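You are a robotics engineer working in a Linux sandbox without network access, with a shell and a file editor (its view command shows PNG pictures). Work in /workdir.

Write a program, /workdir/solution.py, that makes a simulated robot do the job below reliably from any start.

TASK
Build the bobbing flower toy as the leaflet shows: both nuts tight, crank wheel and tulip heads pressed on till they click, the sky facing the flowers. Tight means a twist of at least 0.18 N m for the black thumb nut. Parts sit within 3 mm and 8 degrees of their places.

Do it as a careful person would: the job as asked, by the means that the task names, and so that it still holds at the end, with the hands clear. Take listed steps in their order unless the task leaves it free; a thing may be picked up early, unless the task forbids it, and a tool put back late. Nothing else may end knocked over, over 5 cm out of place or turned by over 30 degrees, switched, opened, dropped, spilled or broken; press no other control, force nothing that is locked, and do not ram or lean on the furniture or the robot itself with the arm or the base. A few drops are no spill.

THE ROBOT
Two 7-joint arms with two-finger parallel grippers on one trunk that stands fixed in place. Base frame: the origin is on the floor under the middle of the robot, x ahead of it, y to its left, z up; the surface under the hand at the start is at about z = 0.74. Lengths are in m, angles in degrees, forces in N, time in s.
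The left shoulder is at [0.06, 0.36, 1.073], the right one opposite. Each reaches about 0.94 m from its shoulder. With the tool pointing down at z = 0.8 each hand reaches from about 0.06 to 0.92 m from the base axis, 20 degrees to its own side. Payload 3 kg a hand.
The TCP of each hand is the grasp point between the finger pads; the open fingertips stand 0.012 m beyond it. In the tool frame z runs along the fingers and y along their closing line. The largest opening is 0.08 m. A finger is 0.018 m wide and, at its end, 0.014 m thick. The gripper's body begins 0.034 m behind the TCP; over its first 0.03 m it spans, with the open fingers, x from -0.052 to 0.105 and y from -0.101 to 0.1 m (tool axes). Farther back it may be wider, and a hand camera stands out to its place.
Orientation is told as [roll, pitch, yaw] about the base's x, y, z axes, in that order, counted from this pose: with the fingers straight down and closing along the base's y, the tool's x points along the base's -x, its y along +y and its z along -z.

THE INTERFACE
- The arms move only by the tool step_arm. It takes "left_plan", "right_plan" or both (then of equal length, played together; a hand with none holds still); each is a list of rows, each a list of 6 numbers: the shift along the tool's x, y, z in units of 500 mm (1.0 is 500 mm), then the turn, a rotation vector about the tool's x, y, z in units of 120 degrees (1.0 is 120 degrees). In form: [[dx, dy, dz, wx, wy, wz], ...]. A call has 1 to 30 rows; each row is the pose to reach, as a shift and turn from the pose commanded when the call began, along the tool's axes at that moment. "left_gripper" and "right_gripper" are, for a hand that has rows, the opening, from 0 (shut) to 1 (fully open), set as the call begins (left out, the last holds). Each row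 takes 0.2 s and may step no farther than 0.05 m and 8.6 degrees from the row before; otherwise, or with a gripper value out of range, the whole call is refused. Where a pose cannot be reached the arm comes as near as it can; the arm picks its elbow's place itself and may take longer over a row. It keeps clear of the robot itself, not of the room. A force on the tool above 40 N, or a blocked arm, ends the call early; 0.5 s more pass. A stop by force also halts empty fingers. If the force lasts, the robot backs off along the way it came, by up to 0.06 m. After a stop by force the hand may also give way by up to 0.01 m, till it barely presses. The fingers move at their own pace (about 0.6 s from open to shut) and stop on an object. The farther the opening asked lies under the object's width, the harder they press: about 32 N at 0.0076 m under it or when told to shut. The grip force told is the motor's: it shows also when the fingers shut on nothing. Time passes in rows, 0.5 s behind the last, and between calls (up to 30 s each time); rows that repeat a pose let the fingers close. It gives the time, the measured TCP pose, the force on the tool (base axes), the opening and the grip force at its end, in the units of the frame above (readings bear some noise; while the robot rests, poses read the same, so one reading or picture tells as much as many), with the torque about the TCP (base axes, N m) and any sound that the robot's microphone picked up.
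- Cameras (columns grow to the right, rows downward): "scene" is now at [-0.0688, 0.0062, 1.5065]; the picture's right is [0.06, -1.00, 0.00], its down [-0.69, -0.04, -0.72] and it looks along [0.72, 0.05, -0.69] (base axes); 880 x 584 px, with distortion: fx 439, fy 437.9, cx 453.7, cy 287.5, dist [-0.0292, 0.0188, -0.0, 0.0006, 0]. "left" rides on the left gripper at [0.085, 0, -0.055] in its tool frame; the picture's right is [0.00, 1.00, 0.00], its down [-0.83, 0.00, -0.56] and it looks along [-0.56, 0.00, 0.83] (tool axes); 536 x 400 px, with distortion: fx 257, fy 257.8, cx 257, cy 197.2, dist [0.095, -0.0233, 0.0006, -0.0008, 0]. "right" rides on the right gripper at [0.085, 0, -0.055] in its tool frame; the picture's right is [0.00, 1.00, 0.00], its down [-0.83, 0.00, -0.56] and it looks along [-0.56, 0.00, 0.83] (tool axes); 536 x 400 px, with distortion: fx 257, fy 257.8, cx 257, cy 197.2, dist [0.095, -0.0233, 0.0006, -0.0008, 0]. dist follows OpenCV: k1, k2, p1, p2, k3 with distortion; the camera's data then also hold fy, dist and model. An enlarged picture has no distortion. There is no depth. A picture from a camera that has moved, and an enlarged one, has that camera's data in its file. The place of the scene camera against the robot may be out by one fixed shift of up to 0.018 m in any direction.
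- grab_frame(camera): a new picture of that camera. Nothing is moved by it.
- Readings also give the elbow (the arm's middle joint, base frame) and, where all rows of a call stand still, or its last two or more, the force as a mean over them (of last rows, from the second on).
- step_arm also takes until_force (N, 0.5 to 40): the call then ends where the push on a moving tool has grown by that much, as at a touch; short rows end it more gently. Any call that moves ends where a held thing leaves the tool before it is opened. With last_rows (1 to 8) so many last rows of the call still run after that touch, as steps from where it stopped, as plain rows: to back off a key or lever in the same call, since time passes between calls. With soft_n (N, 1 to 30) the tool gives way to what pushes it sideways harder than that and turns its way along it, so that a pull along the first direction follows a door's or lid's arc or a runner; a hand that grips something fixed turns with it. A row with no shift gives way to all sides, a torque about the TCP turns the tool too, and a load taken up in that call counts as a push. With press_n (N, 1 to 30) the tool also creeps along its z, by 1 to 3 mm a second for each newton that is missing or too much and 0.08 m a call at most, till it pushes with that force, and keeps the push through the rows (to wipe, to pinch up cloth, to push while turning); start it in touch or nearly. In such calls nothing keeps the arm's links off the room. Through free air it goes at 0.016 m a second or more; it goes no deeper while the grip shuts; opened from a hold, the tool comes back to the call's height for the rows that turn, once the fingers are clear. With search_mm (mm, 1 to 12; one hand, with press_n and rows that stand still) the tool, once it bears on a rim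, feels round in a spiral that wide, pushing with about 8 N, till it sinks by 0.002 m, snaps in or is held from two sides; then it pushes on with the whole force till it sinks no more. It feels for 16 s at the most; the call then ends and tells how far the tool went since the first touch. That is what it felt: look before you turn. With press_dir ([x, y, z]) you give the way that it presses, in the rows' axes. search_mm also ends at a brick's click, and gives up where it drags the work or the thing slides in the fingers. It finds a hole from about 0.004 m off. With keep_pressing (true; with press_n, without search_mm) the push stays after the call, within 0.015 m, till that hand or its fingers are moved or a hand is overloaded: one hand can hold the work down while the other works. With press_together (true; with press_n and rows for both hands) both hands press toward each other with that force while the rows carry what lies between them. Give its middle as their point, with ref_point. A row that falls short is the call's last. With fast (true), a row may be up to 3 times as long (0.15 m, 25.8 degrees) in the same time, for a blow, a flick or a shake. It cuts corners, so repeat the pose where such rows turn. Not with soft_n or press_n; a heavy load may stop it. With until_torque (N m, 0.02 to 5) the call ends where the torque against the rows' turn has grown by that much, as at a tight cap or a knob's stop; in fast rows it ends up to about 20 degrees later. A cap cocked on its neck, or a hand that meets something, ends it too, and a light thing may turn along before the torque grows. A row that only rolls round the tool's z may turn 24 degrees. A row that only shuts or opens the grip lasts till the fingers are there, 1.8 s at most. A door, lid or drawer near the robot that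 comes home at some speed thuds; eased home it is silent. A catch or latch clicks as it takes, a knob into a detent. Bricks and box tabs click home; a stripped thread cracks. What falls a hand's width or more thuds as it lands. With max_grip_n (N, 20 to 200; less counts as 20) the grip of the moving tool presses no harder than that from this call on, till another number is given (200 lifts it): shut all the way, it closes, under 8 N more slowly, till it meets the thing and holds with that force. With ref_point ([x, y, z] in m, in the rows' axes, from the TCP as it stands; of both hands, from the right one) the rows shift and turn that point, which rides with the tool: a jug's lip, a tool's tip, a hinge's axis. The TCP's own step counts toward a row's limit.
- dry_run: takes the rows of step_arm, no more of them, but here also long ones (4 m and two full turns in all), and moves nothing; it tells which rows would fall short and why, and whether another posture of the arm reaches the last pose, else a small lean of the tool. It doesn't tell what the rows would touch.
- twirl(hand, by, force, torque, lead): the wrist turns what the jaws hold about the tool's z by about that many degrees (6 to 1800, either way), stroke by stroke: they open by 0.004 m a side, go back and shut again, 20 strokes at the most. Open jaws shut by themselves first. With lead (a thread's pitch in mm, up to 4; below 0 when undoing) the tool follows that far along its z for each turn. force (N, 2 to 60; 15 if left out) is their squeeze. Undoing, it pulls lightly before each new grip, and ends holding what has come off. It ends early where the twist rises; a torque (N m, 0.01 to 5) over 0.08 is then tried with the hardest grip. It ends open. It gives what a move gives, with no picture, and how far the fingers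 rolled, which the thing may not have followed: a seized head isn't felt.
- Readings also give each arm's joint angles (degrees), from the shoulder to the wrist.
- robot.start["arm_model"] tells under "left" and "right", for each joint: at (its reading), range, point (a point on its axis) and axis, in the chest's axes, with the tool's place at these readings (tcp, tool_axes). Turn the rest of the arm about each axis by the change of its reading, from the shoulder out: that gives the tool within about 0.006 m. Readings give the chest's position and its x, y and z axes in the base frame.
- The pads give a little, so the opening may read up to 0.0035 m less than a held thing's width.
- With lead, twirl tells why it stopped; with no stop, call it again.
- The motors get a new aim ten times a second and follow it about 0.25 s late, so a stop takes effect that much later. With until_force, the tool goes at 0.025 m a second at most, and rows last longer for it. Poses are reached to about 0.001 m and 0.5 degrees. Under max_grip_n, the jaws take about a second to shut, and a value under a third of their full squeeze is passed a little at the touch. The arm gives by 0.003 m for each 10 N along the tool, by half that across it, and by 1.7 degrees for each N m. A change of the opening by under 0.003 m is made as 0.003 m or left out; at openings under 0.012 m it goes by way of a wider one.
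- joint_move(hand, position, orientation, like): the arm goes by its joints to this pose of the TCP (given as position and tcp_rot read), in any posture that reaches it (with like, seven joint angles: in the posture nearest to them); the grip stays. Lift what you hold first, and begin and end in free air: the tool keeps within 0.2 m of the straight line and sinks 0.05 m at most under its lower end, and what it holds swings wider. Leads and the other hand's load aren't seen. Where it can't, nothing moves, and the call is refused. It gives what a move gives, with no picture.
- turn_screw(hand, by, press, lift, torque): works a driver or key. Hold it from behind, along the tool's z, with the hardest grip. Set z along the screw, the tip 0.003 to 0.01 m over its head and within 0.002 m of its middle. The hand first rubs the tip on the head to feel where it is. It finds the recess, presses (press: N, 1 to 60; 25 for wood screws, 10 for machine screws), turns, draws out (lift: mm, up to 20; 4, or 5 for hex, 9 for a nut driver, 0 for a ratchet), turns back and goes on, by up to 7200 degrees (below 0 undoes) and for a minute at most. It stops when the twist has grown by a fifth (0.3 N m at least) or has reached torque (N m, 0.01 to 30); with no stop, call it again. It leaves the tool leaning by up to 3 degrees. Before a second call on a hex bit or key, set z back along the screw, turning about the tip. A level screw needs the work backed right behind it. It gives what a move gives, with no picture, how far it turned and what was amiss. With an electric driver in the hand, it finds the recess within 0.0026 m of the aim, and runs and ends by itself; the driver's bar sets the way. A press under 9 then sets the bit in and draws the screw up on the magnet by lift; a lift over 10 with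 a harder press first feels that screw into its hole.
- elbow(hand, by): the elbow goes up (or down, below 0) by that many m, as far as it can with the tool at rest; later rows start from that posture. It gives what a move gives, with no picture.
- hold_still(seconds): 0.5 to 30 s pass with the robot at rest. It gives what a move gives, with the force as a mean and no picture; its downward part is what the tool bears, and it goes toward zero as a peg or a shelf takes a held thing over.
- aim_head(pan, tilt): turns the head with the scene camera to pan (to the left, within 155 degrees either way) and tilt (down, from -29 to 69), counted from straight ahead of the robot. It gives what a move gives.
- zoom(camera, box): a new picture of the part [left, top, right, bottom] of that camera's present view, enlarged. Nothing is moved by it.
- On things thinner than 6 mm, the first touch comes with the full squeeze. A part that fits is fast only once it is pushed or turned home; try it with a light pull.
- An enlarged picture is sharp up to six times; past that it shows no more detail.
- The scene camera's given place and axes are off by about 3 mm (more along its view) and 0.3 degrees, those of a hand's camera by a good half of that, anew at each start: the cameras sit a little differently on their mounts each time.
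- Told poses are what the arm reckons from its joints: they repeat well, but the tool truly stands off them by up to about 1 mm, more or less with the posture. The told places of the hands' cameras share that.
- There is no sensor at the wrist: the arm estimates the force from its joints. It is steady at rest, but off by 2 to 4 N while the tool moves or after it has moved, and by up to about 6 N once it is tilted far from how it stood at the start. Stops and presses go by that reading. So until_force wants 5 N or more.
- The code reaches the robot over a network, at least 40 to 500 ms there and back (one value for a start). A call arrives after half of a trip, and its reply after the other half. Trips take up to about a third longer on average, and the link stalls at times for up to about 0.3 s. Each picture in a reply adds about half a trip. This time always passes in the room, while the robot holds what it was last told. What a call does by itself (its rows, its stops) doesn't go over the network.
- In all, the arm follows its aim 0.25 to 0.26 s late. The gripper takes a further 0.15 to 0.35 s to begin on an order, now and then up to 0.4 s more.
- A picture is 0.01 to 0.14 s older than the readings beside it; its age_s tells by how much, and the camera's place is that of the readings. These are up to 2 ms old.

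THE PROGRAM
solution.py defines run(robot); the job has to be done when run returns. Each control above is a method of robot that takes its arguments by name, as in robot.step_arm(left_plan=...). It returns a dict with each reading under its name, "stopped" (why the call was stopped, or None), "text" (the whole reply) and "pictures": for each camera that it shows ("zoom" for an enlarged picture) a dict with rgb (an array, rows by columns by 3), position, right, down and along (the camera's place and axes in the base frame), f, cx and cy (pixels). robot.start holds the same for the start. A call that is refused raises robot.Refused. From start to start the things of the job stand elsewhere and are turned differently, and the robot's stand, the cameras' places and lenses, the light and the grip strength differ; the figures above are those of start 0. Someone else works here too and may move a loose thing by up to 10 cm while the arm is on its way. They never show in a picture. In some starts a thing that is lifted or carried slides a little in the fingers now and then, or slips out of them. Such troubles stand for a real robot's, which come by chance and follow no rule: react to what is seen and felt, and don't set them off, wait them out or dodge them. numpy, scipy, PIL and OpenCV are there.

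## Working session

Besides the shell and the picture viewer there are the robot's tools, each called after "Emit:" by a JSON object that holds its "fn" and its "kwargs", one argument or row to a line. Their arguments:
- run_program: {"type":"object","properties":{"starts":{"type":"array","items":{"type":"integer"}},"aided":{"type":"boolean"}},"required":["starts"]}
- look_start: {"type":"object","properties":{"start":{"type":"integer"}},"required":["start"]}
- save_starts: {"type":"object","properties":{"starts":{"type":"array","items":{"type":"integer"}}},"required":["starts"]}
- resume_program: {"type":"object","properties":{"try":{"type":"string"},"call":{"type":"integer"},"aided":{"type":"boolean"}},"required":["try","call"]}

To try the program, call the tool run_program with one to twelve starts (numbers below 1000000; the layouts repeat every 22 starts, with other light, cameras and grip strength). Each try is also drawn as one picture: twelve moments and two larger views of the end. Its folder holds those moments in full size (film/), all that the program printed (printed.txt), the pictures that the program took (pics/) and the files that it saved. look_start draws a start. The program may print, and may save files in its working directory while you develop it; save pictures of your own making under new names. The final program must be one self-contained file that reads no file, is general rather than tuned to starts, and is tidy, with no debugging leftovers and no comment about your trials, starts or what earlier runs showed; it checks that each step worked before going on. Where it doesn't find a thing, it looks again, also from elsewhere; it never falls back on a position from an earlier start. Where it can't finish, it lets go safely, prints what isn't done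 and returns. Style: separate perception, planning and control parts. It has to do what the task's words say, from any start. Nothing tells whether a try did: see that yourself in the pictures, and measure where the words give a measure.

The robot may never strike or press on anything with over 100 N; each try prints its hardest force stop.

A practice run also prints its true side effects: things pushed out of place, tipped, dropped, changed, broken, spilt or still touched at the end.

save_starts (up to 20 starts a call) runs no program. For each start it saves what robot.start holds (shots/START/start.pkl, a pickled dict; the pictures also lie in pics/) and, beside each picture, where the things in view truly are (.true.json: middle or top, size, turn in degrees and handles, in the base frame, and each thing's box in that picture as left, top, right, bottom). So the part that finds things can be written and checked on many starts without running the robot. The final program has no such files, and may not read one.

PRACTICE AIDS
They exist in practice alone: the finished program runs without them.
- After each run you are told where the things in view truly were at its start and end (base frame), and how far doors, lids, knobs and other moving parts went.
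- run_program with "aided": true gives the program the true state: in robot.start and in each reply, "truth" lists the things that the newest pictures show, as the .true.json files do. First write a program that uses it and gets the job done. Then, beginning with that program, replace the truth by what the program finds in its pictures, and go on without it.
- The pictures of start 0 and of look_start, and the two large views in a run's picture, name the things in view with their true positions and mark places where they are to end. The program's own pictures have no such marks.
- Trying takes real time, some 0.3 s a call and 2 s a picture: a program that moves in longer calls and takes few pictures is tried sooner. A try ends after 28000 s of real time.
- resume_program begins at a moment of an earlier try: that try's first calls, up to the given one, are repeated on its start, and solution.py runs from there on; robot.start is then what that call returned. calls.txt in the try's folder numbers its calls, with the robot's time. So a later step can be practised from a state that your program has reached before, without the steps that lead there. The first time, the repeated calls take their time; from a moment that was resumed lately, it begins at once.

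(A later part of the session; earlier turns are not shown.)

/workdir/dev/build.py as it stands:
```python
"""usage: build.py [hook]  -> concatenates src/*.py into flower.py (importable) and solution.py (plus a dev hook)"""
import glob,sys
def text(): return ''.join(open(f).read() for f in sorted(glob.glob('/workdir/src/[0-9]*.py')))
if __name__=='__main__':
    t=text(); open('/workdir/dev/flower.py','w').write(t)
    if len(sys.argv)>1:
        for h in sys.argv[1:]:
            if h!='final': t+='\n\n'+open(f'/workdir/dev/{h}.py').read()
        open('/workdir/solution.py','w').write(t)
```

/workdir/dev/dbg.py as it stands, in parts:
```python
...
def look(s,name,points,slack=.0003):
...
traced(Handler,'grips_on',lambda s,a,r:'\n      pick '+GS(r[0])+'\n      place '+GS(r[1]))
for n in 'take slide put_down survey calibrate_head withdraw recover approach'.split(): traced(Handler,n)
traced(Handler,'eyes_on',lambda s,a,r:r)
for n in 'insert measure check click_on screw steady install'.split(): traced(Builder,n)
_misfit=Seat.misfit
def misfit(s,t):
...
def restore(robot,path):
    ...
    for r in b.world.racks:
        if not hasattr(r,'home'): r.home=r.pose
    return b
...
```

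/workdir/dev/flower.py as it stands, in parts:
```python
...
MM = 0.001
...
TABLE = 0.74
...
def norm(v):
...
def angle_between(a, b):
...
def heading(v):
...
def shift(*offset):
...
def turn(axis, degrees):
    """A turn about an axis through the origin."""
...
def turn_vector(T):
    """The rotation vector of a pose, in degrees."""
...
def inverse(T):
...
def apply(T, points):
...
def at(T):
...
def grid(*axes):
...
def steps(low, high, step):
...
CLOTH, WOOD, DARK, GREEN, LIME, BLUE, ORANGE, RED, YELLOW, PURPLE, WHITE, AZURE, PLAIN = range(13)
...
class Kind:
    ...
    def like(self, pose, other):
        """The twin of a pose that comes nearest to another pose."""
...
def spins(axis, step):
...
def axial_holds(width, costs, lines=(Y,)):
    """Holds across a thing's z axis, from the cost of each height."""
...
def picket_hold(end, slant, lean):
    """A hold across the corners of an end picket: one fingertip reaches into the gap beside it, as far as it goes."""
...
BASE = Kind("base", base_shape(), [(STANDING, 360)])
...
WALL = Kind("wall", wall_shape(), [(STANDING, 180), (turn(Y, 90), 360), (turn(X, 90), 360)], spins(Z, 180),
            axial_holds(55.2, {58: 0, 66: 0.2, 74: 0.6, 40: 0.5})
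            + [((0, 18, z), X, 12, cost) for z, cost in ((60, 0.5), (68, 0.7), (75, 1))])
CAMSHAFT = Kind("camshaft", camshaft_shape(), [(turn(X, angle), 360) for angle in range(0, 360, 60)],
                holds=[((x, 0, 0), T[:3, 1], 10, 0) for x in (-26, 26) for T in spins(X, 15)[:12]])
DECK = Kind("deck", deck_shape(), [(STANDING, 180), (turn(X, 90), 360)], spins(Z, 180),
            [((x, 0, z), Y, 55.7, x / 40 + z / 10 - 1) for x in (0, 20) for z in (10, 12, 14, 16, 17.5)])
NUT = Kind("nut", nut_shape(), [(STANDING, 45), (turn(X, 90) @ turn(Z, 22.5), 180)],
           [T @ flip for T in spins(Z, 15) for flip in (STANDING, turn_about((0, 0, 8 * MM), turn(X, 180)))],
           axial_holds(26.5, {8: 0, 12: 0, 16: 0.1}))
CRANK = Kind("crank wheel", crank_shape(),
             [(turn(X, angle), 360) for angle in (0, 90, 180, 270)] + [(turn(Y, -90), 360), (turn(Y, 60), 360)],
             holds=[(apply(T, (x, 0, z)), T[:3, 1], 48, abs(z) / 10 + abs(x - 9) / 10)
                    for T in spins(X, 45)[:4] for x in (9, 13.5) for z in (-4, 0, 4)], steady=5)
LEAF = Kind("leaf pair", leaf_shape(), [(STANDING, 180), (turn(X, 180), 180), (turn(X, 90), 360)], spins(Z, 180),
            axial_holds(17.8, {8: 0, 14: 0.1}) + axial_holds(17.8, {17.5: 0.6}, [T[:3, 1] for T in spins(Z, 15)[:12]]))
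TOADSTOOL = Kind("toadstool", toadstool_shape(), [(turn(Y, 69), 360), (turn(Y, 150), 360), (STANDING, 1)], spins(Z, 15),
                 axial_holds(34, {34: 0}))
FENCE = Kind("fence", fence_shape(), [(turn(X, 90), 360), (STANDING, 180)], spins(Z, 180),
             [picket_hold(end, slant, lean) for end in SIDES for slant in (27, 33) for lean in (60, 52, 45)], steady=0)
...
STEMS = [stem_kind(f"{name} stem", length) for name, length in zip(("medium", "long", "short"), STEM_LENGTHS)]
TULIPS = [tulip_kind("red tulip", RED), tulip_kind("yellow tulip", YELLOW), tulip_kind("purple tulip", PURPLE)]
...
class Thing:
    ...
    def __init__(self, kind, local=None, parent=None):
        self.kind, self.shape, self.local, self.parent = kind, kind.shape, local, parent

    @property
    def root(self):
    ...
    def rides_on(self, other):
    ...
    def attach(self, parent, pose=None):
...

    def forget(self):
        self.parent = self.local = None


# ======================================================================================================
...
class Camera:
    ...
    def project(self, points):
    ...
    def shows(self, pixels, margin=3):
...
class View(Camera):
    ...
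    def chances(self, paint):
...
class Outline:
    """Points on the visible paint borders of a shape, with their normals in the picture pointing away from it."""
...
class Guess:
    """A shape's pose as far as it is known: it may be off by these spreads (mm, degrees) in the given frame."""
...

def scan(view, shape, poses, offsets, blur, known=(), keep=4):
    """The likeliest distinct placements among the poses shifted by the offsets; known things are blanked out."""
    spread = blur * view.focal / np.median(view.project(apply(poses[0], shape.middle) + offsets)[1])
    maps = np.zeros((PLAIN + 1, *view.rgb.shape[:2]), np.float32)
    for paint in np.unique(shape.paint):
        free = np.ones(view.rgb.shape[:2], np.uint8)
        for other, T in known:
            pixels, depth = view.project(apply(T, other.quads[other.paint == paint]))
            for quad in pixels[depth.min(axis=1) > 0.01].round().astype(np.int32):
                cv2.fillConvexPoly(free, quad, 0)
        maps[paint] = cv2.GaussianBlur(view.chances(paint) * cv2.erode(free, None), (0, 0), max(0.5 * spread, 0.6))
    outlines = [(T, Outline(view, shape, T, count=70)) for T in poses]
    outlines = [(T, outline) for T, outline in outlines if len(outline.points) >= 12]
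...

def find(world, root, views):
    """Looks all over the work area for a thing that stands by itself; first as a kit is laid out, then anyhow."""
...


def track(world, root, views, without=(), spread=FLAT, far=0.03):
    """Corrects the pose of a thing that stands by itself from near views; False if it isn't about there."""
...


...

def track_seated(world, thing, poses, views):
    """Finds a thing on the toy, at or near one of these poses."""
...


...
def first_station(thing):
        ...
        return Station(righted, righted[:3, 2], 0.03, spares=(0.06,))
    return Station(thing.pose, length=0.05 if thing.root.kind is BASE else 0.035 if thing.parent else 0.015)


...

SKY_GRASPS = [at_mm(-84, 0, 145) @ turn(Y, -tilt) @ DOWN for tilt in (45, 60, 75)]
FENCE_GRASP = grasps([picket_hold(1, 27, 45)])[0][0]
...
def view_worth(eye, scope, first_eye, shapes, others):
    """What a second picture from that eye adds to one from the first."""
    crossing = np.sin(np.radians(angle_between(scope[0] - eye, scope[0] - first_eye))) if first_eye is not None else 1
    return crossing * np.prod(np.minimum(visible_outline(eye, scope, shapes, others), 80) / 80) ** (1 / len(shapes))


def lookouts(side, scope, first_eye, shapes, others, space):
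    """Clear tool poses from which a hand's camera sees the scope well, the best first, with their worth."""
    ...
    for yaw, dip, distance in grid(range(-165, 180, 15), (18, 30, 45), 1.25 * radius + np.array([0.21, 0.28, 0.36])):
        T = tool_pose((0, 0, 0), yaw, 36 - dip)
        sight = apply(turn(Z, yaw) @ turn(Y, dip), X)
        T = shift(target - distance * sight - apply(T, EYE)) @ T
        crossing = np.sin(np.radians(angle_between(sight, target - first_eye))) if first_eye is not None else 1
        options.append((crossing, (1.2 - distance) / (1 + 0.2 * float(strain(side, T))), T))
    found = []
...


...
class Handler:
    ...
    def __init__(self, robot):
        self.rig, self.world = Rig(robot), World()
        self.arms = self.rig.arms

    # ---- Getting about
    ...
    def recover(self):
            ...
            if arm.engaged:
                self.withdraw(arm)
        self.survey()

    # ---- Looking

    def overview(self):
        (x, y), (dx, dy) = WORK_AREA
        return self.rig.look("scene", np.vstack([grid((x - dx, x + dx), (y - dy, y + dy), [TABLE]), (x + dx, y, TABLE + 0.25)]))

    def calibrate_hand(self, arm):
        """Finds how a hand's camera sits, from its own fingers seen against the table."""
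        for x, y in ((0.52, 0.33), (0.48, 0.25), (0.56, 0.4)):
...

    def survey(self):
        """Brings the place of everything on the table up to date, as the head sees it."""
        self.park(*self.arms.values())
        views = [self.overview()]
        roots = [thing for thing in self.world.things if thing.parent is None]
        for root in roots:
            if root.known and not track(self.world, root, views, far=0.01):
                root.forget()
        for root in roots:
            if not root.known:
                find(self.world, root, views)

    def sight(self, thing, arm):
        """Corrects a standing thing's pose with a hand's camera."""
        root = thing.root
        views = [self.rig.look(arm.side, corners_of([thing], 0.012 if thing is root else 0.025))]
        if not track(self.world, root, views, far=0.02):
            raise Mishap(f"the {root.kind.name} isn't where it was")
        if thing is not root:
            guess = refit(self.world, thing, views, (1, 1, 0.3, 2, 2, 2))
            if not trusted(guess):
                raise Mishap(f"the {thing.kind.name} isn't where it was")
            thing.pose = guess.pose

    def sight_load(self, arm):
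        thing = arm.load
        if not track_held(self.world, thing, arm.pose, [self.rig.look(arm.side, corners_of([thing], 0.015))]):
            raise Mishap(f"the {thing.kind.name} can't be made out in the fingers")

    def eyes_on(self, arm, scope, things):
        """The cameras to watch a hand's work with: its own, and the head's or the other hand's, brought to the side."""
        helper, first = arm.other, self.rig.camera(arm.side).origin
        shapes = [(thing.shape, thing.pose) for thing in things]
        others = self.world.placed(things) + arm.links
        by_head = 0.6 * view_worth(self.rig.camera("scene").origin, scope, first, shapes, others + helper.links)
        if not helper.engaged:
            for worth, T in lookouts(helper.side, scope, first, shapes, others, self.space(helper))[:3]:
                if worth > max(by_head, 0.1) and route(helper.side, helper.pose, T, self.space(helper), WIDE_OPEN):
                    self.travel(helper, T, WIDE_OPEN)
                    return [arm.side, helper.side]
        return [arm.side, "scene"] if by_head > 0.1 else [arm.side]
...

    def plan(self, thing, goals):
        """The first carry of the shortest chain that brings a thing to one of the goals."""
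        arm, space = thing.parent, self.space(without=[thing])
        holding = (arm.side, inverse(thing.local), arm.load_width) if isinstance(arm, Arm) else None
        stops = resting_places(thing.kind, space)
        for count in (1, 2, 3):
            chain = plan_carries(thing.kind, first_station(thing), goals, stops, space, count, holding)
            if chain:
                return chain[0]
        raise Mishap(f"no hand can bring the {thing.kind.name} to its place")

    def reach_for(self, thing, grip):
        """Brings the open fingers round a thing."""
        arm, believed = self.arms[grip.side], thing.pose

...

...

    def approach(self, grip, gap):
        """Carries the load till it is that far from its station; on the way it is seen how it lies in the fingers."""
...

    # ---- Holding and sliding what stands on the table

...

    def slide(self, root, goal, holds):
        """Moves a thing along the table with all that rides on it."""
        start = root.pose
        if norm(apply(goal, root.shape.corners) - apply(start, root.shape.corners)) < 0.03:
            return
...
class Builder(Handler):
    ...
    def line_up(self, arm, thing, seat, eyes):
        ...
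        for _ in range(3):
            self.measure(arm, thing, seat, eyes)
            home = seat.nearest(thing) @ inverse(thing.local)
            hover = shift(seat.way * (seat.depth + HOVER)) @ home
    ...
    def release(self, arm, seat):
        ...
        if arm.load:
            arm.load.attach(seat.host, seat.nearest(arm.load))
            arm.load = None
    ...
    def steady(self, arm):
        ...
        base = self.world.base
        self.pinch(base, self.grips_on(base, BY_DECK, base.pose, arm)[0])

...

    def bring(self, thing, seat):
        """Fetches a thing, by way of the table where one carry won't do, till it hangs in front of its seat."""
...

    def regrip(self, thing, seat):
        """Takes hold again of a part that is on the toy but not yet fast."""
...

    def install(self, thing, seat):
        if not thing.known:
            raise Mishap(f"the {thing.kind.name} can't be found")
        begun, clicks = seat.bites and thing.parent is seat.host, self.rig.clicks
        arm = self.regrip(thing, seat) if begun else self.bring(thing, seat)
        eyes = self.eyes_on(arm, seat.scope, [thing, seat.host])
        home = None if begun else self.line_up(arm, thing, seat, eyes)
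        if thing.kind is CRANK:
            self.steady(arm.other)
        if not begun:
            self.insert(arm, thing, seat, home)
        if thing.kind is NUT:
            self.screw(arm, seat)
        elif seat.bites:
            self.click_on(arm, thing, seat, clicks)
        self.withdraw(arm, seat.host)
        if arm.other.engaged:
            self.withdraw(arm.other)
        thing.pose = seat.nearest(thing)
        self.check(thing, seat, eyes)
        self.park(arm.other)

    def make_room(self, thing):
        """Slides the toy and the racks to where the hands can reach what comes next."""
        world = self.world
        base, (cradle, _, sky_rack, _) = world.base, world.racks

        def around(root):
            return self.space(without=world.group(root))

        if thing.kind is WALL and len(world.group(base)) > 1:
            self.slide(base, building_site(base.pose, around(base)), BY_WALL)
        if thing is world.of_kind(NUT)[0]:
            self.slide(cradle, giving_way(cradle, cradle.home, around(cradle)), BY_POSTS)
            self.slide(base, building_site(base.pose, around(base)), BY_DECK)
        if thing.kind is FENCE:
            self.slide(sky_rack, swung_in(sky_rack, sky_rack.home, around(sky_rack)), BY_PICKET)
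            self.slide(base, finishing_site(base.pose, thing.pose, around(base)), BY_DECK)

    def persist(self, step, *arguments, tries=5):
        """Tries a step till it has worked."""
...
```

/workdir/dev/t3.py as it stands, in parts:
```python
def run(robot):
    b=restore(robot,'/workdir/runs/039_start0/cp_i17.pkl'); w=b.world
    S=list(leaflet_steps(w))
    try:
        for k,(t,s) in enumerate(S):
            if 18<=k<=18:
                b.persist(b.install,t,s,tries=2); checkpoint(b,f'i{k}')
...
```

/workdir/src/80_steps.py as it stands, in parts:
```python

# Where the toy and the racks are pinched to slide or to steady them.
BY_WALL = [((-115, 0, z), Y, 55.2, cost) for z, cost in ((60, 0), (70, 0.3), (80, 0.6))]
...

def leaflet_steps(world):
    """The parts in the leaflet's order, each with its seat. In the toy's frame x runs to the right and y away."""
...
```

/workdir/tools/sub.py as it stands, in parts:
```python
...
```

View /workdir/pics/a.png

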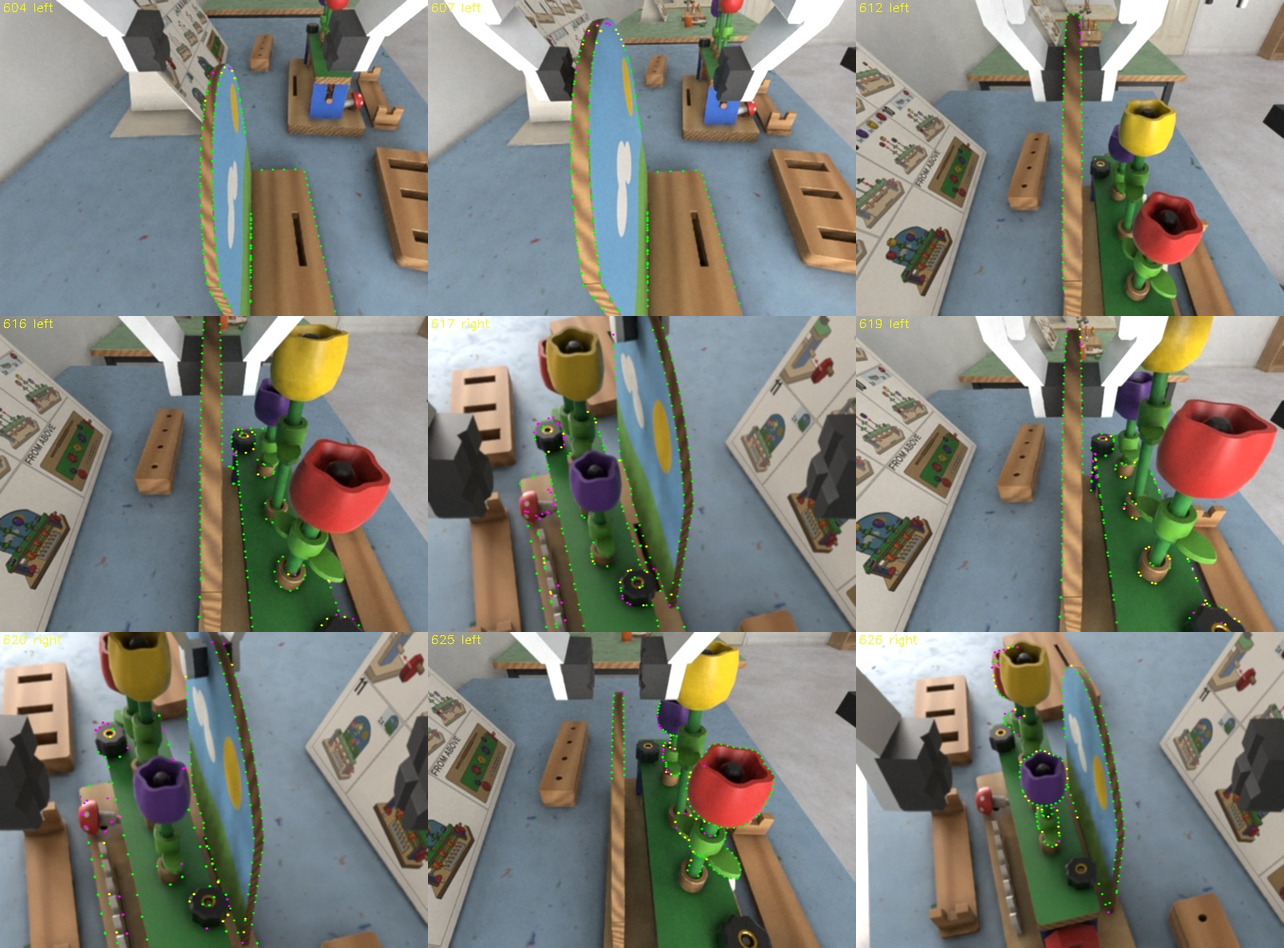

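```bash
cd /workdir
cat /tmp/dry16.txt | cut -c1-260; cat tools/top.py
```

```text
0: wal:L wal:L[12s] cam:L dec:L <[0.72, 0.044] -91 d60 0.592/0.659> nut:L nut:R cra:LR(2)[9s] sho:R med:R lon:R lea:R lea:L lea:R pur:R red:R yel:R <pull 14 B [5, -30] -91>
1: wal:L wal:L[11s] cam:L dec:R <[0.734, 0.041] -91 d56 0.606/0.670> nut:L nut:R cra:LR(2)[14s] sho:R med:R lon:R lea:R lea:R lea:R pur:R(2) red:R yel:R <pull 20 B [0, -40] -91>
2: wal:L wal:L[9s] cam:R dec:R <[0.748, -0.004] -87 d27 0.629/0.673> nut:L nut:R cra:LR(2) sho:R med:R lon:R lea:R lea:R lea:R pur:R(2) red:R yel:R <pull 7 B [-25, -60] -93>
3: wal:L wal:L[9s] cam:R dec:R <[0.723, 0.037] -90 d54 0.595/0.660> nut:L nut:R cra:LR(2)[7s] sho:R med:R lon:R lea:R lea:R lea:R pur:R(2) red:R yel:R <pull 20 B [0, -60] -90>
4: wal:L wal:L[9s] cam:R dec:L <[0.738, 0.02] -93 d46 0.619/0.662> nut:L nut:R cra:LR(2) sho:R med:R lon:R lea:R lea:R lea:R pur:R red:R yel:R <pull 3 B [-5, -40] -93>
5: wal:L wal:L[8s] cam:R dec:L <[0.744, 0.044] -97 d49 0.623/0.671> nut:L nut:R cra:LR(2) sho:R med:R lon:R lea:R(2) lea:R lea:R pur:R red:R yel:R <pull 9 B [-5, -70] -91>
6: wal:L wal:L[7s] cam:R dec:R <[0.727, 0.033] -92 d56 0.603/0.659> nut:L nut:R cra:LR(2) sho:R(2) med:R lon:R lea:R lea:L lea:R pur:R red:R yel:R <pull 0 B [5, -40] -89>
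7: wal:L wal:L[7s] cam:R dec:R <[0.78, 0.01] -95 d15 0.665/0.694> nut:L(2)[7s] nut:R cra:LR(3) sho:R(2) med:R lon:R lea:R lea:L lea:R pur:---[8s] red:R yel:R <pull 21 B [-25, 0] -89>
8: wal:L wal:L[8s] cam:R dec:R <[0.731, 0.012] -89 d40 0.610/0.659> nut:L nut:R cra:LR(2) sho:R med:R lon:R lea:R lea:R lea:Rv10 pur:---[7s] red:R yel:R <pull 17 B [-5, -60] -92>
9: wal:L wal:L[9s] cam:L dec:L <[0.737, 0.042] -94 d36 0.613/0.669> nut:L nut:R cra:LR(2)[6s] sho:R med:R lon:R lea:R lea:R lea:R pur:R red:R yel:R <pull 0 B [-5, -100] -91>
10: wal:L wal:L[11s] cam:R dec:R <[0.731, 0.034] -94 d51 0.610/0.660> nut:L nut:R cra:LR(2)[7s] sho:R med:R lon:R lea:R(2) lea:R lea:R pur:R red:R yel:R <pull 20 B [-15, -130] -94>
11: wal:L wal:L[9s] cam:R dec:L <[0.727, 0.03] -91 d56 0.603/0.659> nut:L nut:R cra:LR(2) sho:R med:R lon:R lea:R lea:R lea:R pur:R(2) red:R yel:R <pull 0 B [0, -60] -91>
12: wal:L wal:R[12s] cam:R dec:L <[0.739, 0.029] -93 d51 0.617/0.667> nut:L nut:R cra:LR(2)[7s] sho:R med:R lon:R lea:R lea:R lea:R pur:R red:R yel:R <pull 6 B [0, -30] -90>
13: wal:L wal:L[11s] cam:R dec:R <[0.722, 0.033] -90 d46 0.596/0.658> nut:L nut:R cra:LR(2) sho:R med:R lon:R lea:R lea:R lea:Rv10 pur:R(2) red:R yel:R <pull 0 B [0, -80] -90>
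14: wal:L wal:L[8s] cam:R dec:R <[0.73, 0.038] -92 d59 0.604/0.664> nut:RL nut:R cra:LR(2)[7s] sho:R med:R lon:R lea:R lea:R lea:R pur:R red:R yel:R <pull 18 B [0, -10] -89>
15: wal:L wal:L[8s] cam:R dec:R <[0.739, -0.001] -91 d46 0.625/0.659> nut:L nut:R cra:LR(2) sho:R(2) med:R lon:R lea:R lea:R lea:Rv10 pur:R(2) red:R yel:R <pull 1 B [0, 0] -91>
16: wal:L wal:L cam:R dec:L <[0.732, 0.027] -92 d56 0.610/0.661> nut:L nut:R cra:LR(2) sho:R med:R lon:R lea:R lea:R lea:R pur:R red:R yel:R <pull 0 B [0, -40] -89>
17: wal:L wal:L[11s] cam:R dec:L <[0.733, 0.031] -92 d40 0.610/0.664> nut:L nut:R cra:LR(2)[7s] sho:R(2) med:R lon:R lea:R lea:R lea:R pur:R red:R yel:R <pull 21 B [0, 0] -89>
18: wal:L wal:L[6s] cam:L dec:L <[0.711, 0.064] -91 d49 0.577/0.659> nut:L nut:R cra:LR(2) sho:R med:R lon:R lea:R lea:R lea:R pur:R red:R yel:R <pull 3 B [0, -70] -91>
19: wal:L wal:L[9s] cam:L dec:L <[0.732, 0.045] -91 d61 0.603/0.670> nut:L nut:R cra:LR(2) sho:R med:R lon:R lea:R lea:R lea:R pur:---[6s] red:R yel:R <pull 21 B [5, -50] -91>
20: wal:L wal:L[11s] cam:R dec:L <[0.745, 0.039] -91 d60 0.617/0.679> nut:L[8s] nut:R cra:LR(3)[8s] sho:R med:R lon:R lea:R(2) lea:L lea:R pur:R red:R yel:R <pull 17 B [5, -10] -85>
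21: wal:L wal:L[11s] cam:R dec:R <[0.731, 0.021] -91 d51 0.610/0.659> nut:L nut:R cra:LR(2)[8s] sho:R med:R lon:R lea:R lea:R lea:R pur:---[8s] red:R yel:R <pull 21 B [0, 0] -91>
import sys; sys.path.insert(0,'/workdir/tools')
from worlds import *
from PIL import Image
from mont import mont
COL=[(90,110,130),(190,150,90),(0,0,0),(0,130,40),(130,230,40),(0,0,255),(255,130,0),(255,0,0),(255,255,0),(160,0,220),(255,255,255),(80,200,255),(200,200,200)]
def top(w,text='',extra=(),s=400):
    im=np.full((int(.62*s),int(1.1*s),3),(60,75,95),'u1'); Q=[]
    for sh,T in w.placed()+list(extra): Q+=[(q[:,2].mean(),q,p) for q,p in zip(apply(T,sh.quads),sh.paint)]
    for _,q,p in sorted(Q,key=lambda x:x[0]): cv2.fillConvexPoly(im,(np.c_[(.55-q[:,1])*s,(1.1-q[:,0])*s]*16).astype('i4'),COL[p],8,4)
    cv2.line(im,(0,int(.6*s)),(2000,int(.6*s)),(255,200,0)); cv2.putText(im,text,(3,14),0,.5,(255,255,0)); return Image.fromarray(im)
if __name__=='__main__': mont([top(world(n),str(n),s=340) for n in range(22)],'/workdir/pics/a.png',5)
```

```bash
cd /workdir && python - <<'EOF'
import sys; sys.path.insert(0,'tools')
from sub import *
sub('25',
("""        self.kind, self.shape, self.local, self.parent = kind, kind.shape, local, parent
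""","""        self.kind, self.shape, self.local, self.parent = kind, kind.shape, local, parent
        self.home = self.last_seen = None
"""),
("""    def forget(self):
        self.parent = self.local = None
""","""    def forget(self):
        self.last_seen = self.middle if self.known else self.last_seen
        self.parent = self.local = None
"""))
sub('30',
('''def scan(view, shape, poses, offsets, blur, known=(), keep=4):
    """The likeliest distinct placements among the poses shifted by the offsets; known things are blanked out."""
''','''def paint_map(view, paint, known, blur):
    """How much of a paint shows around each pixel, that of the known things aside."""
    free = np.ones(view.rgb.shape[:2], np.uint8)
    for other, T in known:
        pixels, depth = view.project(apply(T, other.quads[other.paint == paint]))
        for quad in pixels[depth.min(axis=1) > 0.01].round().astype(np.int32):
            cv2.fillConvexPoly(free, quad, 0)
    return cv2.GaussianBlur(view.chances(paint) * cv2.erode(free, None), (0, 0), max(blur, 0.6))


def patches(views, paint, points, known, size):
    """The middles of patches of a paint, about that large, that two of the views show at the same of these points."""
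    votes = []
    for view in views:
        pixels, depth = view.project(points)
        column, row = np.clip(pixels, 0, view.size - 1).astype(int).T
        votes.append(paint_map(view, paint, known, 0.003 * view.focal / np.median(depth))[row, column] * view.shows(pixels))
    votes = np.sort(votes, axis=0)
    votes = np.sqrt(votes[-1] * votes[-2]) + 0.5 * votes[:-2].sum(axis=0)
    while votes.max() > 0.2:
        near = np.linalg.norm(points - points[votes.argmax()], axis=1) < size
        yield np.average(points, axis=0, weights=votes * near * (votes > 0.5 * votes.max()))
        votes[near] = 0


def scan(view, shape, poses, offsets, blur, known=(), keep=4):
    """The likeliest distinct placements among the poses shifted by the offsets; known things are blanked out."""
'''),
("""        free = np.ones(view.rgb.shape[:2], np.uint8)
        for other, T in known:
            pixels, depth = view.project(apply(T, other.quads[other.paint == paint]))
            for quad in pixels[depth.min(axis=1) > 0.01].round().astype(np.int32):
                cv2.fillConvexPoly(free, quad, 0)
        maps[paint] = cv2.GaussianBlur(view.chances(paint) * cv2.erode(free, None), (0, 0), max(0.5 * spread, 0.6))
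""","""        maps[paint] = paint_map(view, paint, known, 0.5 * spread)
"""))
between('35','def find(world, root, views):','def track(world',
'''def find(world, root, views, area=WORK_AREA):
    """Looks over an area for a thing that stands on the table; first as a kit is laid out, then in any way."""
    shape, known = world.group_shape(root, world.moving_parts()), world.placed(world.group(root))
    facing = (-135, -45) if root.shape.radius > 0.09 else None
    guess = search(shape, root.kind.rests[:1], views, area, known, FLAT, facing)
    if not trusted(guess) or guess.support < 0.65:
        guess = better(guess, search(shape, root.kind.rests, views, area, known, FREE if root.kind.holds else FLAT), 0.1)
    if trusted(guess):
        root.pose = guess.pose
        root.home = guess.pose if root.home is None else root.home
    return trusted(guess)


def attitudes(kind, step):
    """All the ways in which a part can be turned, about so many degrees apart."""
    axes = [turn(Z, yaw) @ turn(Y, tilt) for tilt in steps(0, 180, step)
            for yaw in steps(0, 360, step / max(np.sin(np.radians(tilt)), step / 360))[1:]]
    return [T @ turn(Z, spin) for T in axes for spin in steps(0, 360 / len(kind.twins), 360 if kind.is_round else step)[1:]
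            ] or axes


def find_fallen(world, thing, views, area):
    """Looks for a part that may lie anyhow, also on or against other things, by its brightest paint."""
    shape, known, (centre, half) = thing.shape, world.placed([thing]), area
    amounts = np.bincount(shape.paint, shape.areas, PLAIN + 1)
    paint = (amounts * [1e-3 if paint in (WOOD, WHITE) else paint != PLAIN for paint in range(PLAIN + 1)]).argmax()
    heart = np.average(shape.centre, axis=0, weights=shape.areas * (shape.paint == paint))
    points = grid(*[steps(c - h, c + h, 0.005) for c, h in zip(centre, half)], steps(TABLE + 0.004, TABLE + 0.16, 0.005))
    if world.leaflet.known:
        points = points[apply(inverse(world.leaflet.pose @ turn(X, -30)), points)[:, 1] < -0.012]
    blur = float(np.clip(shape.radius / 9, 0.002, 0.008))
    turns = attitudes(thing.kind, 9 if thing.kind in STEMS else 18)
    for spot in itertools.islice(patches(views, paint, points, known, 1.3 * shape.radius), 3):
        guesses = []
        for view in sorted(views, key=lambda view: -paint_map(view, paint, known, 4)[
                tuple(np.clip(view.project(spot)[0], 0, view.size - 1).astype(int)[::-1])])[:2]:
            offsets = grid(*[steps(-4 * blur, 4 * blur, blur)] * 2) @ view.axes[:2]
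            poses = [shift(spot) @ T @ shift(-heart) for T in turns]
            guesses += [Guess(shape, T, shift(spot), FREE) for _, T in scan(view, shape, poses, offsets, blur, known)]
        guess = best_fit(guesses, views, known, 2.5 * blur)
        if trusted(guess):
            thing.pose = guess.pose
            return True
    return False


''')
sub('35',('''def track_seated(''','''def track_leaf(world, leaf, views):
    """Corrects how a leaf pair is turned on its stem."""
    guesses = [Guess(leaf.shape, leaf.pose @ T, leaf.pose, (1.5, 1.5, 2, 1, 1, 15)) for T in spins(Z, 30)[:6]]
    best = best_fit(guesses, views, world.placed([leaf]), 0.004)
    if trusted(best):
        leaf.local = leaf.local @ turn(Z, heading((inverse(leaf.pose) @ best.pose)[:3, 0]))
    return trusted(best)


def track_seated('''))
sub('50',('''def lookouts(side''','''def looking(target, yaw, dip, distance):
    """The tool pose at which a hand's camera looks at the target with that heading and dip."""
    T = tool_pose((0, 0, 0), yaw, 36 - dip)
    return shift(target - distance * apply(turn(Z, yaw) @ turn(Y, dip), X) - apply(T, EYE)) @ T


def lookouts(side'''),
("""        T = tool_pose((0, 0, 0), yaw, 36 - dip)
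        sight = apply(turn(Z, yaw) @ turn(Y, dip), X)
        T = shift(target - distance * sight - apply(T, EYE)) @ T
        crossing = np.sin(np.radians(angle_between(sight, target - first_eye))) if first_eye is not None else 1
""","""        T = looking(target, yaw, dip, distance)
        crossing = np.sin(np.radians(angle_between(target - apply(T, EYE), target - first_eye)))
"""),
(" if first_eye is not None else 1\n    return crossing","\n    return crossing"),
("""    return Station(thing.pose, length=0.05 if thing.root.kind is BASE else 0.035 if thing.parent else 0.015)
""","""    raised = apply(thing.pose, thing.shape.cloud)[:, 2].min() > TABLE + 0.004
    return Station(thing.pose, length=0.05 if thing.root.kind is BASE else 0.035 if raised else 0.015)
"""),
('''SKY_GRASPS = [''','''def away_from(root, thing, space):
    """A pose near by for the toy or a rack that leaves the fingers room round a thing beside it."""
    poses = nudged(root.pose if root.kind is BASE else root.home, (-0.03, 0.03), (-0.03, 0.03), 9)
    spots = shadow(apply(thing.pose, thing.shape.cloud), 0.1, 0.004)
    costs = np.array([max(0.035 - room_around(root.shape, T, spots), 0) / 0.003 + norm(at(T) - at(root.pose)) / 0.02
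                      for T in poses])
    return roomy_pose(root.shape, root.pose, poses, costs, space)


SKY_GRASPS = ['''))
between('70','    def survey(self):','    def sight_load(',
'''    def survey(self):
        """Brings the place of everything on the table up to date, as the head sees it."""
        self.park(*self.arms.values())
        world, views = self.world, [self.overview()]

        def astray(root):
            in_view = len(Outline(views[0], root.shape, root.pose, world.placed([root])).points) >= 25
            return in_view and not track(world, root, views, far=0.01)

        missing = [thing for thing in world.things if thing.parent is None and (not thing.known or astray(thing))]
        for root in missing:
            if root.kind.holds:
                root.forget()
        for root in missing:
            find(world, root, views)

    def look_about(self, area):
        """Pictures of an area from above and from several sides, the hands' first."""
        (x, y), half = area
        points, views = grid((x - half[0], x + half[0]), (y - half[1], y + half[1]), (TABLE, TABLE + 0.1)), []
        for side, yaw, dip in (("right", 65, 52), ("right", 140, 68), ("left", -65, 52), ("left", -140, 68)):
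            arm = self.arms[side]
            T = within_reach(side, looking(np.array([x, y, TABLE + 0.02]), yaw, dip, 0.42))
            if not arm.other.load and route(side, arm.pose, T, self.space(arm), WIDE_OPEN):
                self.park(arm.other)
                self.travel(arm, T, WIDE_OPEN, 0.05)
                views.append(self.rig.look(side, points, 0.001))
        self.park(*self.arms.values())
        return views + [self.rig.look("scene", points, 0.002)]

    def locate(self, root):
        """Searches the table piece by piece for a thing that the head hasn't found, first where it was last seen."""
        spots = list(grid((0.63, 0.83), (-0.12, 0.12, -0.36, 0.36)))
        if root.last_seen is not None:
            last = np.clip(root.last_seen[:2], (0.6, -0.45), (0.85, 0.45))
            spots = [last] + sorted(spots, key=lambda spot: norm(spot - last))
        for spot in spots:
            area = (spot, (0.14, 0.14))
            views = self.look_about(area)
            if root.kind.holds and len(views) > 1 and find_fallen(self.world, root, views, area):
                return
            if any(find(self.world, root, [view, *views[:k], *views[k + 1:]], area) for k, view in enumerate(views[:2])):
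                return
        raise Mishap(f"the {root.kind.name} can't be found")

    def sight(self, thing, arm):
        """Corrects a standing thing's pose with a hand's camera."""
        world, root = self.world, thing.root
        views = [self.rig.look(arm.side, corners_of([thing], 0.012 if thing is root else 0.025))]
        stem = next((part for part in world.moving_parts() if part.kind in STEMS and thing.rides_on(part)), None)
        if stem:
            track_stem(world, stem, views)
        elif not track(world, root, views, far=0.02):
            raise Mishap(f"the {root.kind.name} isn't where it was")
        if thing not in (root, stem):
            guess = refit(world, thing, views, SEATED if root is world.base else (1, 1, 0.3, 2, 2, 2))
            if not trusted(guess):
                thing.forget()
                raise Mishap(f"the {thing.kind.name} isn't where it was")
            thing.pose = guess.pose

''')
between('70','    def plan(self, thing, goals):','    def reach_for(',
'''    def plan(self, thing, goals):
        """The first carry of the shortest chain that brings a thing to one of the goals."""
        arm, space = thing.parent, self.space(without=[thing])
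        holding = (arm.side, inverse(thing.local), arm.load_width) if isinstance(arm, Arm) else None
        stops = resting_places(thing.kind, space)
        for count in (1, 2, 3):
            chain = plan_carries(thing.kind, first_station(thing), goals, stops, space, count, holding)
            if chain:
                return chain[0]
        if thing.parent is None:
            self.give_room(thing)
        raise Mishap(f"no hand can bring the {thing.kind.name} to its place")

''')
between('70','    def approach(self, grip, gap):','    # ---- Holding and sliding',
'''    def carry(self, grip):
        """Carries the load till it hangs in front of its station. False if it has slid in the fingers on the way."""
        arm, station = self.arms[grip.side], grip.station
        self.travel(arm, within_reach(arm.side, shift(station.way * (station.length + STANDOFF)) @ grip.tool))
        self.sight_load(arm)
        if self.has_slid(arm.load, grip):
            return False
        arm.engaged = grip
        if not arm.line(shift(station.way * station.length) @ self.tool_for(arm.load, station.pose), until_force=8):
            raise Mishap(f"the {arm.side} hand met something on its way")
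        return True

    def tool_for(self, thing, pose):
        """The tool pose that puts a held thing at that pose or at the nearest of its twins."""
        return thing.kind.like(pose, thing.pose) @ inverse(thing.local)

    def has_slid(self, thing, grip):
        change = inverse(grip.tool) @ self.tool_for(thing, grip.station.pose)
        return norm(at(change)) > 0.005 or norm(turn_vector(change)) > 7

    def bring(self, thing, goals):
        """Fetches a thing, by way of the table where one carry won't do, till it hangs in front of one of the goals."""
        for _ in range(8):
            pick, place = self.plan(thing, goals)
            if pick:
                self.take(thing, pick)
            if self.carry(place):
                if place.station in goals:
                    return thing.parent
                self.put_down(thing.parent)
        raise Mishap(f"the {thing.kind.name} doesn't get to its place")

    def put_down(self, arm):
        thing, pose = arm.load, arm.engaged.station.pose
        arm.line(shift(0, 0, -0.002) @ self.tool_for(thing, pose), 0.0015, until_force=6)
        thing.pose = thing.kind.like(pose, thing.pose)
        self.withdraw(arm)

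''')
between('70','    def bring(self, thing, seat):','    def regrip(','')
sub('70',('''        self.withdraw(arm)
        self.sight(root, arm)
''','''        self.withdraw(arm)
        self.sight(root, arm)

    def give_room(self, thing):
        """Slides the toy or a rack away from a thing that lies too near it to be taken."""
        world, spots = self.world, shadow(apply(thing.pose, thing.shape.cloud), 0.1, 0.004)
        root = min((world.base, *world.racks), key=lambda root: room_around(root.shape, root.pose, spots) if root.known else 1)
        holds = handholds(world, root)
        if holds and room_around(root.shape, root.pose, spots) < 0.03:
            self.slide(root, away_from(root, thing, self.space(without=[thing, *world.group(root)])), holds)
'''),
("arm.load.attach(seat.host, seat.nearest(arm.load))","arm.load.attach(seat.host)"),
("""            self.measure(arm, thing, seat, eyes)
            home = seat""","""            self.measure(arm, thing, seat, eyes)
            home = seat"""))
between('70','    def install(self, thing, seat):',None,
'''    def install(self, thing, seat):
        """Puts a part in its seat, going on from wherever an earlier attempt has left it."""
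        if not thing.known:
            self.locate(thing.root)
        out, beside, askew = seat.misfit(thing)
        begun = not isinstance(thing.parent, Arm) and out < seat.bites + 0.0025 and beside < 0.003 and askew < 7
        if begun:
            thing.attach(seat.host)
            if not seat.bites:
                return
        clicks = self.rig.clicks
        arm = self.regrip(thing, seat) if begun else self.bring(thing, seat.stations())
        eyes = self.eyes_on(arm, seat.scope, [thing, seat.host])
        home = None if begun else self.line_up(arm, thing, seat, eyes)
        if thing.kind is CRANK:
            self.steady(arm.other)
        if not begun:
            self.insert(arm, thing, seat, home)
        if thing.kind is NUT:
            self.screw(arm, seat)
        elif seat.bites:
            self.click_on(arm, thing, seat, clicks)
        self.withdraw(arm, seat.host)
        if arm.other.engaged:
            self.withdraw(arm.other)
        thing.pose = seat.nearest(thing)
        self.check(thing, seat, eyes)
        self.park(arm.other)

    def straighten(self, leaf):
        """Turns a flower by its head till its leaves stand along the toy again; pressing the heads on spins them."""
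        world, stem = self.world, leaf.parent
        for _ in range(3):
            self.park(*self.arms.values())
            views = [self.rig.look("scene", corners_of([stem], 0.04), 0.002)]
            if not (track_stem(world, stem, views) and track_leaf(world, leaf, views)):
                raise Mishap("the leaves can't be made out")
            askew = heading((inverse(world.base.pose) @ LEAF.like(leaf.pose, world.base.pose))[:3, 0])
            if abs(askew) < 4:
                return
            height = at(next(part for part in world.group(stem) if part.kind in TULIPS).local)[2] / MM + 17
            self.slide(stem, stem.pose @ turn(Z, -askew), axial_holds(34, {height: 0}, [T[:3, 1] for T in spins(Z, 15)[:12]]), 0)

    def make_room(self, thing):
        """Slides the toy and the racks to where the hands can reach what comes next."""
        world = self.world
        base, (cradle, _, sky_rack, _) = world.base, world.racks

        def slide(root, chooser, *arguments):
            self.slide(root, chooser(*arguments, self.space(without=world.group(root))), handholds(world, root))

        if thing.kind is WALL and len(world.group(base)) > 1:
            slide(base, building_site, base.pose)
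        if thing is world.of_kind(NUT)[0]:
            slide(cradle, giving_way, cradle, cradle.home)
            slide(base, building_site, base.pose)
        if thing.kind is FENCE:
            slide(sky_rack, swung_in, sky_rack, sky_rack.home)
            slide(base, finishing_site, base.pose, thing.pose)

    def prepare(self):
        """Calibrates the cameras and finds the things on the table."""
        for arm in self.arms.values():
            self.calibrate_hand(arm)
        self.calibrate_head()
        self.survey()
        for root in self.world.racks:
            if not root.known:
                self.locate(root)

    def persist(self, step, *arguments, tries=8):
        """Tries a step till it has worked, and tells whether it has."""
        for attempt in range(tries):
            try:
                if attempt:
                    self.recover()
                step(*arguments)
                return True
            except Mishap as mishap:
                print(f"Trouble: {mishap}.")
        return False

    def put_away(self):
        """Lays down what the hands still hold, and takes them clear."""
        self.recover()
        for arm in self.arms.values():
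            if arm.load:
                self.put_down(self.bring(arm.load, resting_places(arm.load.kind, self.space(arm))))
        self.park(*self.arms.values())

    def build(self):
        """Builds the toy, and tells which parts aren't in place."""
        left = list(leaflet_steps(self.world))
        going = self.persist(self.prepare, tries=3)
        while going and left:
            thing, seat = left[0]
            self.persist(self.make_room, thing, tries=3) or self.persist(self.recover)
            if thing.kind is FENCE:
                for leaf in self.world.of_kind(LEAF):
                    self.persist(self.straighten, leaf, tries=2) or self.persist(self.recover)
            going = self.persist(self.install, thing, seat)
            left = left[going:]
        self.persist(self.put_away, tries=3)
        return [thing.kind.name for thing, _ in left]
''')
sub('70',("    def slide(self, root, goal, holds):","    def slide(self, root, goal, holds, least=0.03):"),
("apply(start, root.shape.corners)) < 0.03:","apply(start, root.shape.corners)) < least:"),
("self.grips_on(base, BY_DECK, base.pose, arm)","self.grips_on(base, handholds(self.world, base), base.pose, arm)"))
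between('80','# Where the toy and the racks','def leaflet_steps',
'''def handholds(world, root):
    """Where the toy or a rack can be pinched, as it now stands, to slide it or to steady it."""
    riders = world.group(root, [root])
    if root is world.base and world.of_kind(DECK)[0] in riders:
        return [((x, 0, z), Y, 55.7, abs(x) / 200) for x in (-118, -105, -60, 0, 60, 105, 118) for z in (98, 102)]
    if root is world.base:
        return [((wall.local[0, 3] / MM, 0, z), Y, 55.2, (z - 60) / 33) for wall in riders if wall.kind is WALL
                for z in (60, 70, 80)]
    cradle, wall_rack, sky_rack, stem_rack = world.racks
    if root is cradle:
        return [((x, -12, 34), X, 10, 0) for x in (-82, 82)]
    if root is sky_rack:
        return [(apply(fence.local, point * MM) / MM, *rest) for fence in riders if fence.kind is FENCE
                for point, *rest in (picket_hold(-1, slant, lean) for slant in (27, 33) for lean in (60, 52, 45))]
    return [((x, 0, 26), Y, 49.6, abs(x) / 100) for x in (-80, -46, 0, 46, 80) if root is stem_rack]


''')
open('src/80_steps.py','a').write('''

def run(robot):
    undone = Builder(robot).build()
    print(f"Not done: {', '.join(undone)}." if undone else "The toy is built.")
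''')
EOF
sed -i "s/for n in 'take slide put_down survey calibrate_head withdraw recover approach'/for n in 'take slide put_down survey calibrate_head withdraw recover carry locate give_room'/; s/for n in 'insert measure check click_on screw steady install'/for n in 'insert measure check click_on screw steady install straighten'/; s/        if not hasattr(r,'home'): r.home=r.pose/        if r.home is None: r.home=r.pose/" dev/dbg.py
python dev/build.py && python -c "
import sys; sys.path.insert(0,'dev'); from flower import *
print([ (k.name,len(attitudes(k,18))) for k in (LEAF,TOADSTOOL,NUT,WALL,CRANK,CAMSHAFT)], len(attitudes(STEMS[0],9)))"
```

```text
[('leaf pair', 1280), ('toadstool', 128), ('nut', 128), ('wall', 1280), ('crank wheel', 2560), ('camshaft', 2560)] 510
```

```bash
cd /workdir && python - <<'EOF'
import sys; sys.path.insert(0,'tools')
from sub import *
sub('70',("""            self.measure(arm, thing, seat, eyes)
            home = seat""","""            self.measure(arm, thing, seat, eyes)
            if self.has_slid(thing, arm.engaged):
                raise Mishap(f"the {thing.kind.name} has slid in the fingers")
            home = seat"""),
("""        for attempt in range(tries):
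            try:
                if attempt:
                    self.recover()
                step(*arguments)
                return True
            except Mishap as mishap:
                print(f"Trouble: {mishap}.")
""","""        for _ in range(tries):
            try:
                if self.upset:
                    self.recover()
                step(*arguments)
                return True
            except Mishap as mishap:
                self.upset = True
                print(f"Trouble: {mishap}.")
"""),
("""                self.withdraw(arm)
        self.survey()
""","""                self.withdraw(arm)
        self.survey()
        self.upset = False
"""),
("        self.arms = self.rig.arms\n","        self.arms, self.upset = self.rig.arms, False\n"),
("tries=3) or self.persist(self.recover)","tries=3)"),("tries=2) or self.persist(self.recover)","tries=2)"),
("""        self.recover()
        for arm in self.arms.values():
            if arm.load:
                self.put_down""","""        for arm in self.arms.values():
            if arm.load:
                self.put_down"""))
EOF
python dev/build.py; cat > /tmp/t.py <<'EOF'
import sys; sys.path.insert(0,'/workdir/tools')
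from top import *
mont([top(world(n),str(n),s=560) for n in (7,8,19,21,5,10,20,0)],'/workdir/pics/a.png',2)
for n in (7,8,19,21):
    w=world(n); print(n,[(t.kind.name[:3],at(t.pose)[:2].round(3).tolist()) for t in w.things if t.kind in TULIPS and t.known])
EOF
python /tmp/t.py
```

```text
7 [('red', [0.736, -0.238]), ('yel', [0.756, -0.36]), ('pur', [0.738, -0.158])]
8 [('red', [0.742, -0.256]), ('yel', [0.767, -0.342]), ('pur', [0.747, -0.163])]
19 [('red', [0.729, -0.214]), ('yel', [0.732, -0.342]), ('pur', [0.75, -0.135])]
21 [('red', [0.743, -0.227]), ('yel', [0.777, -0.293]), ('pur', [0.749, -0.154])]
```

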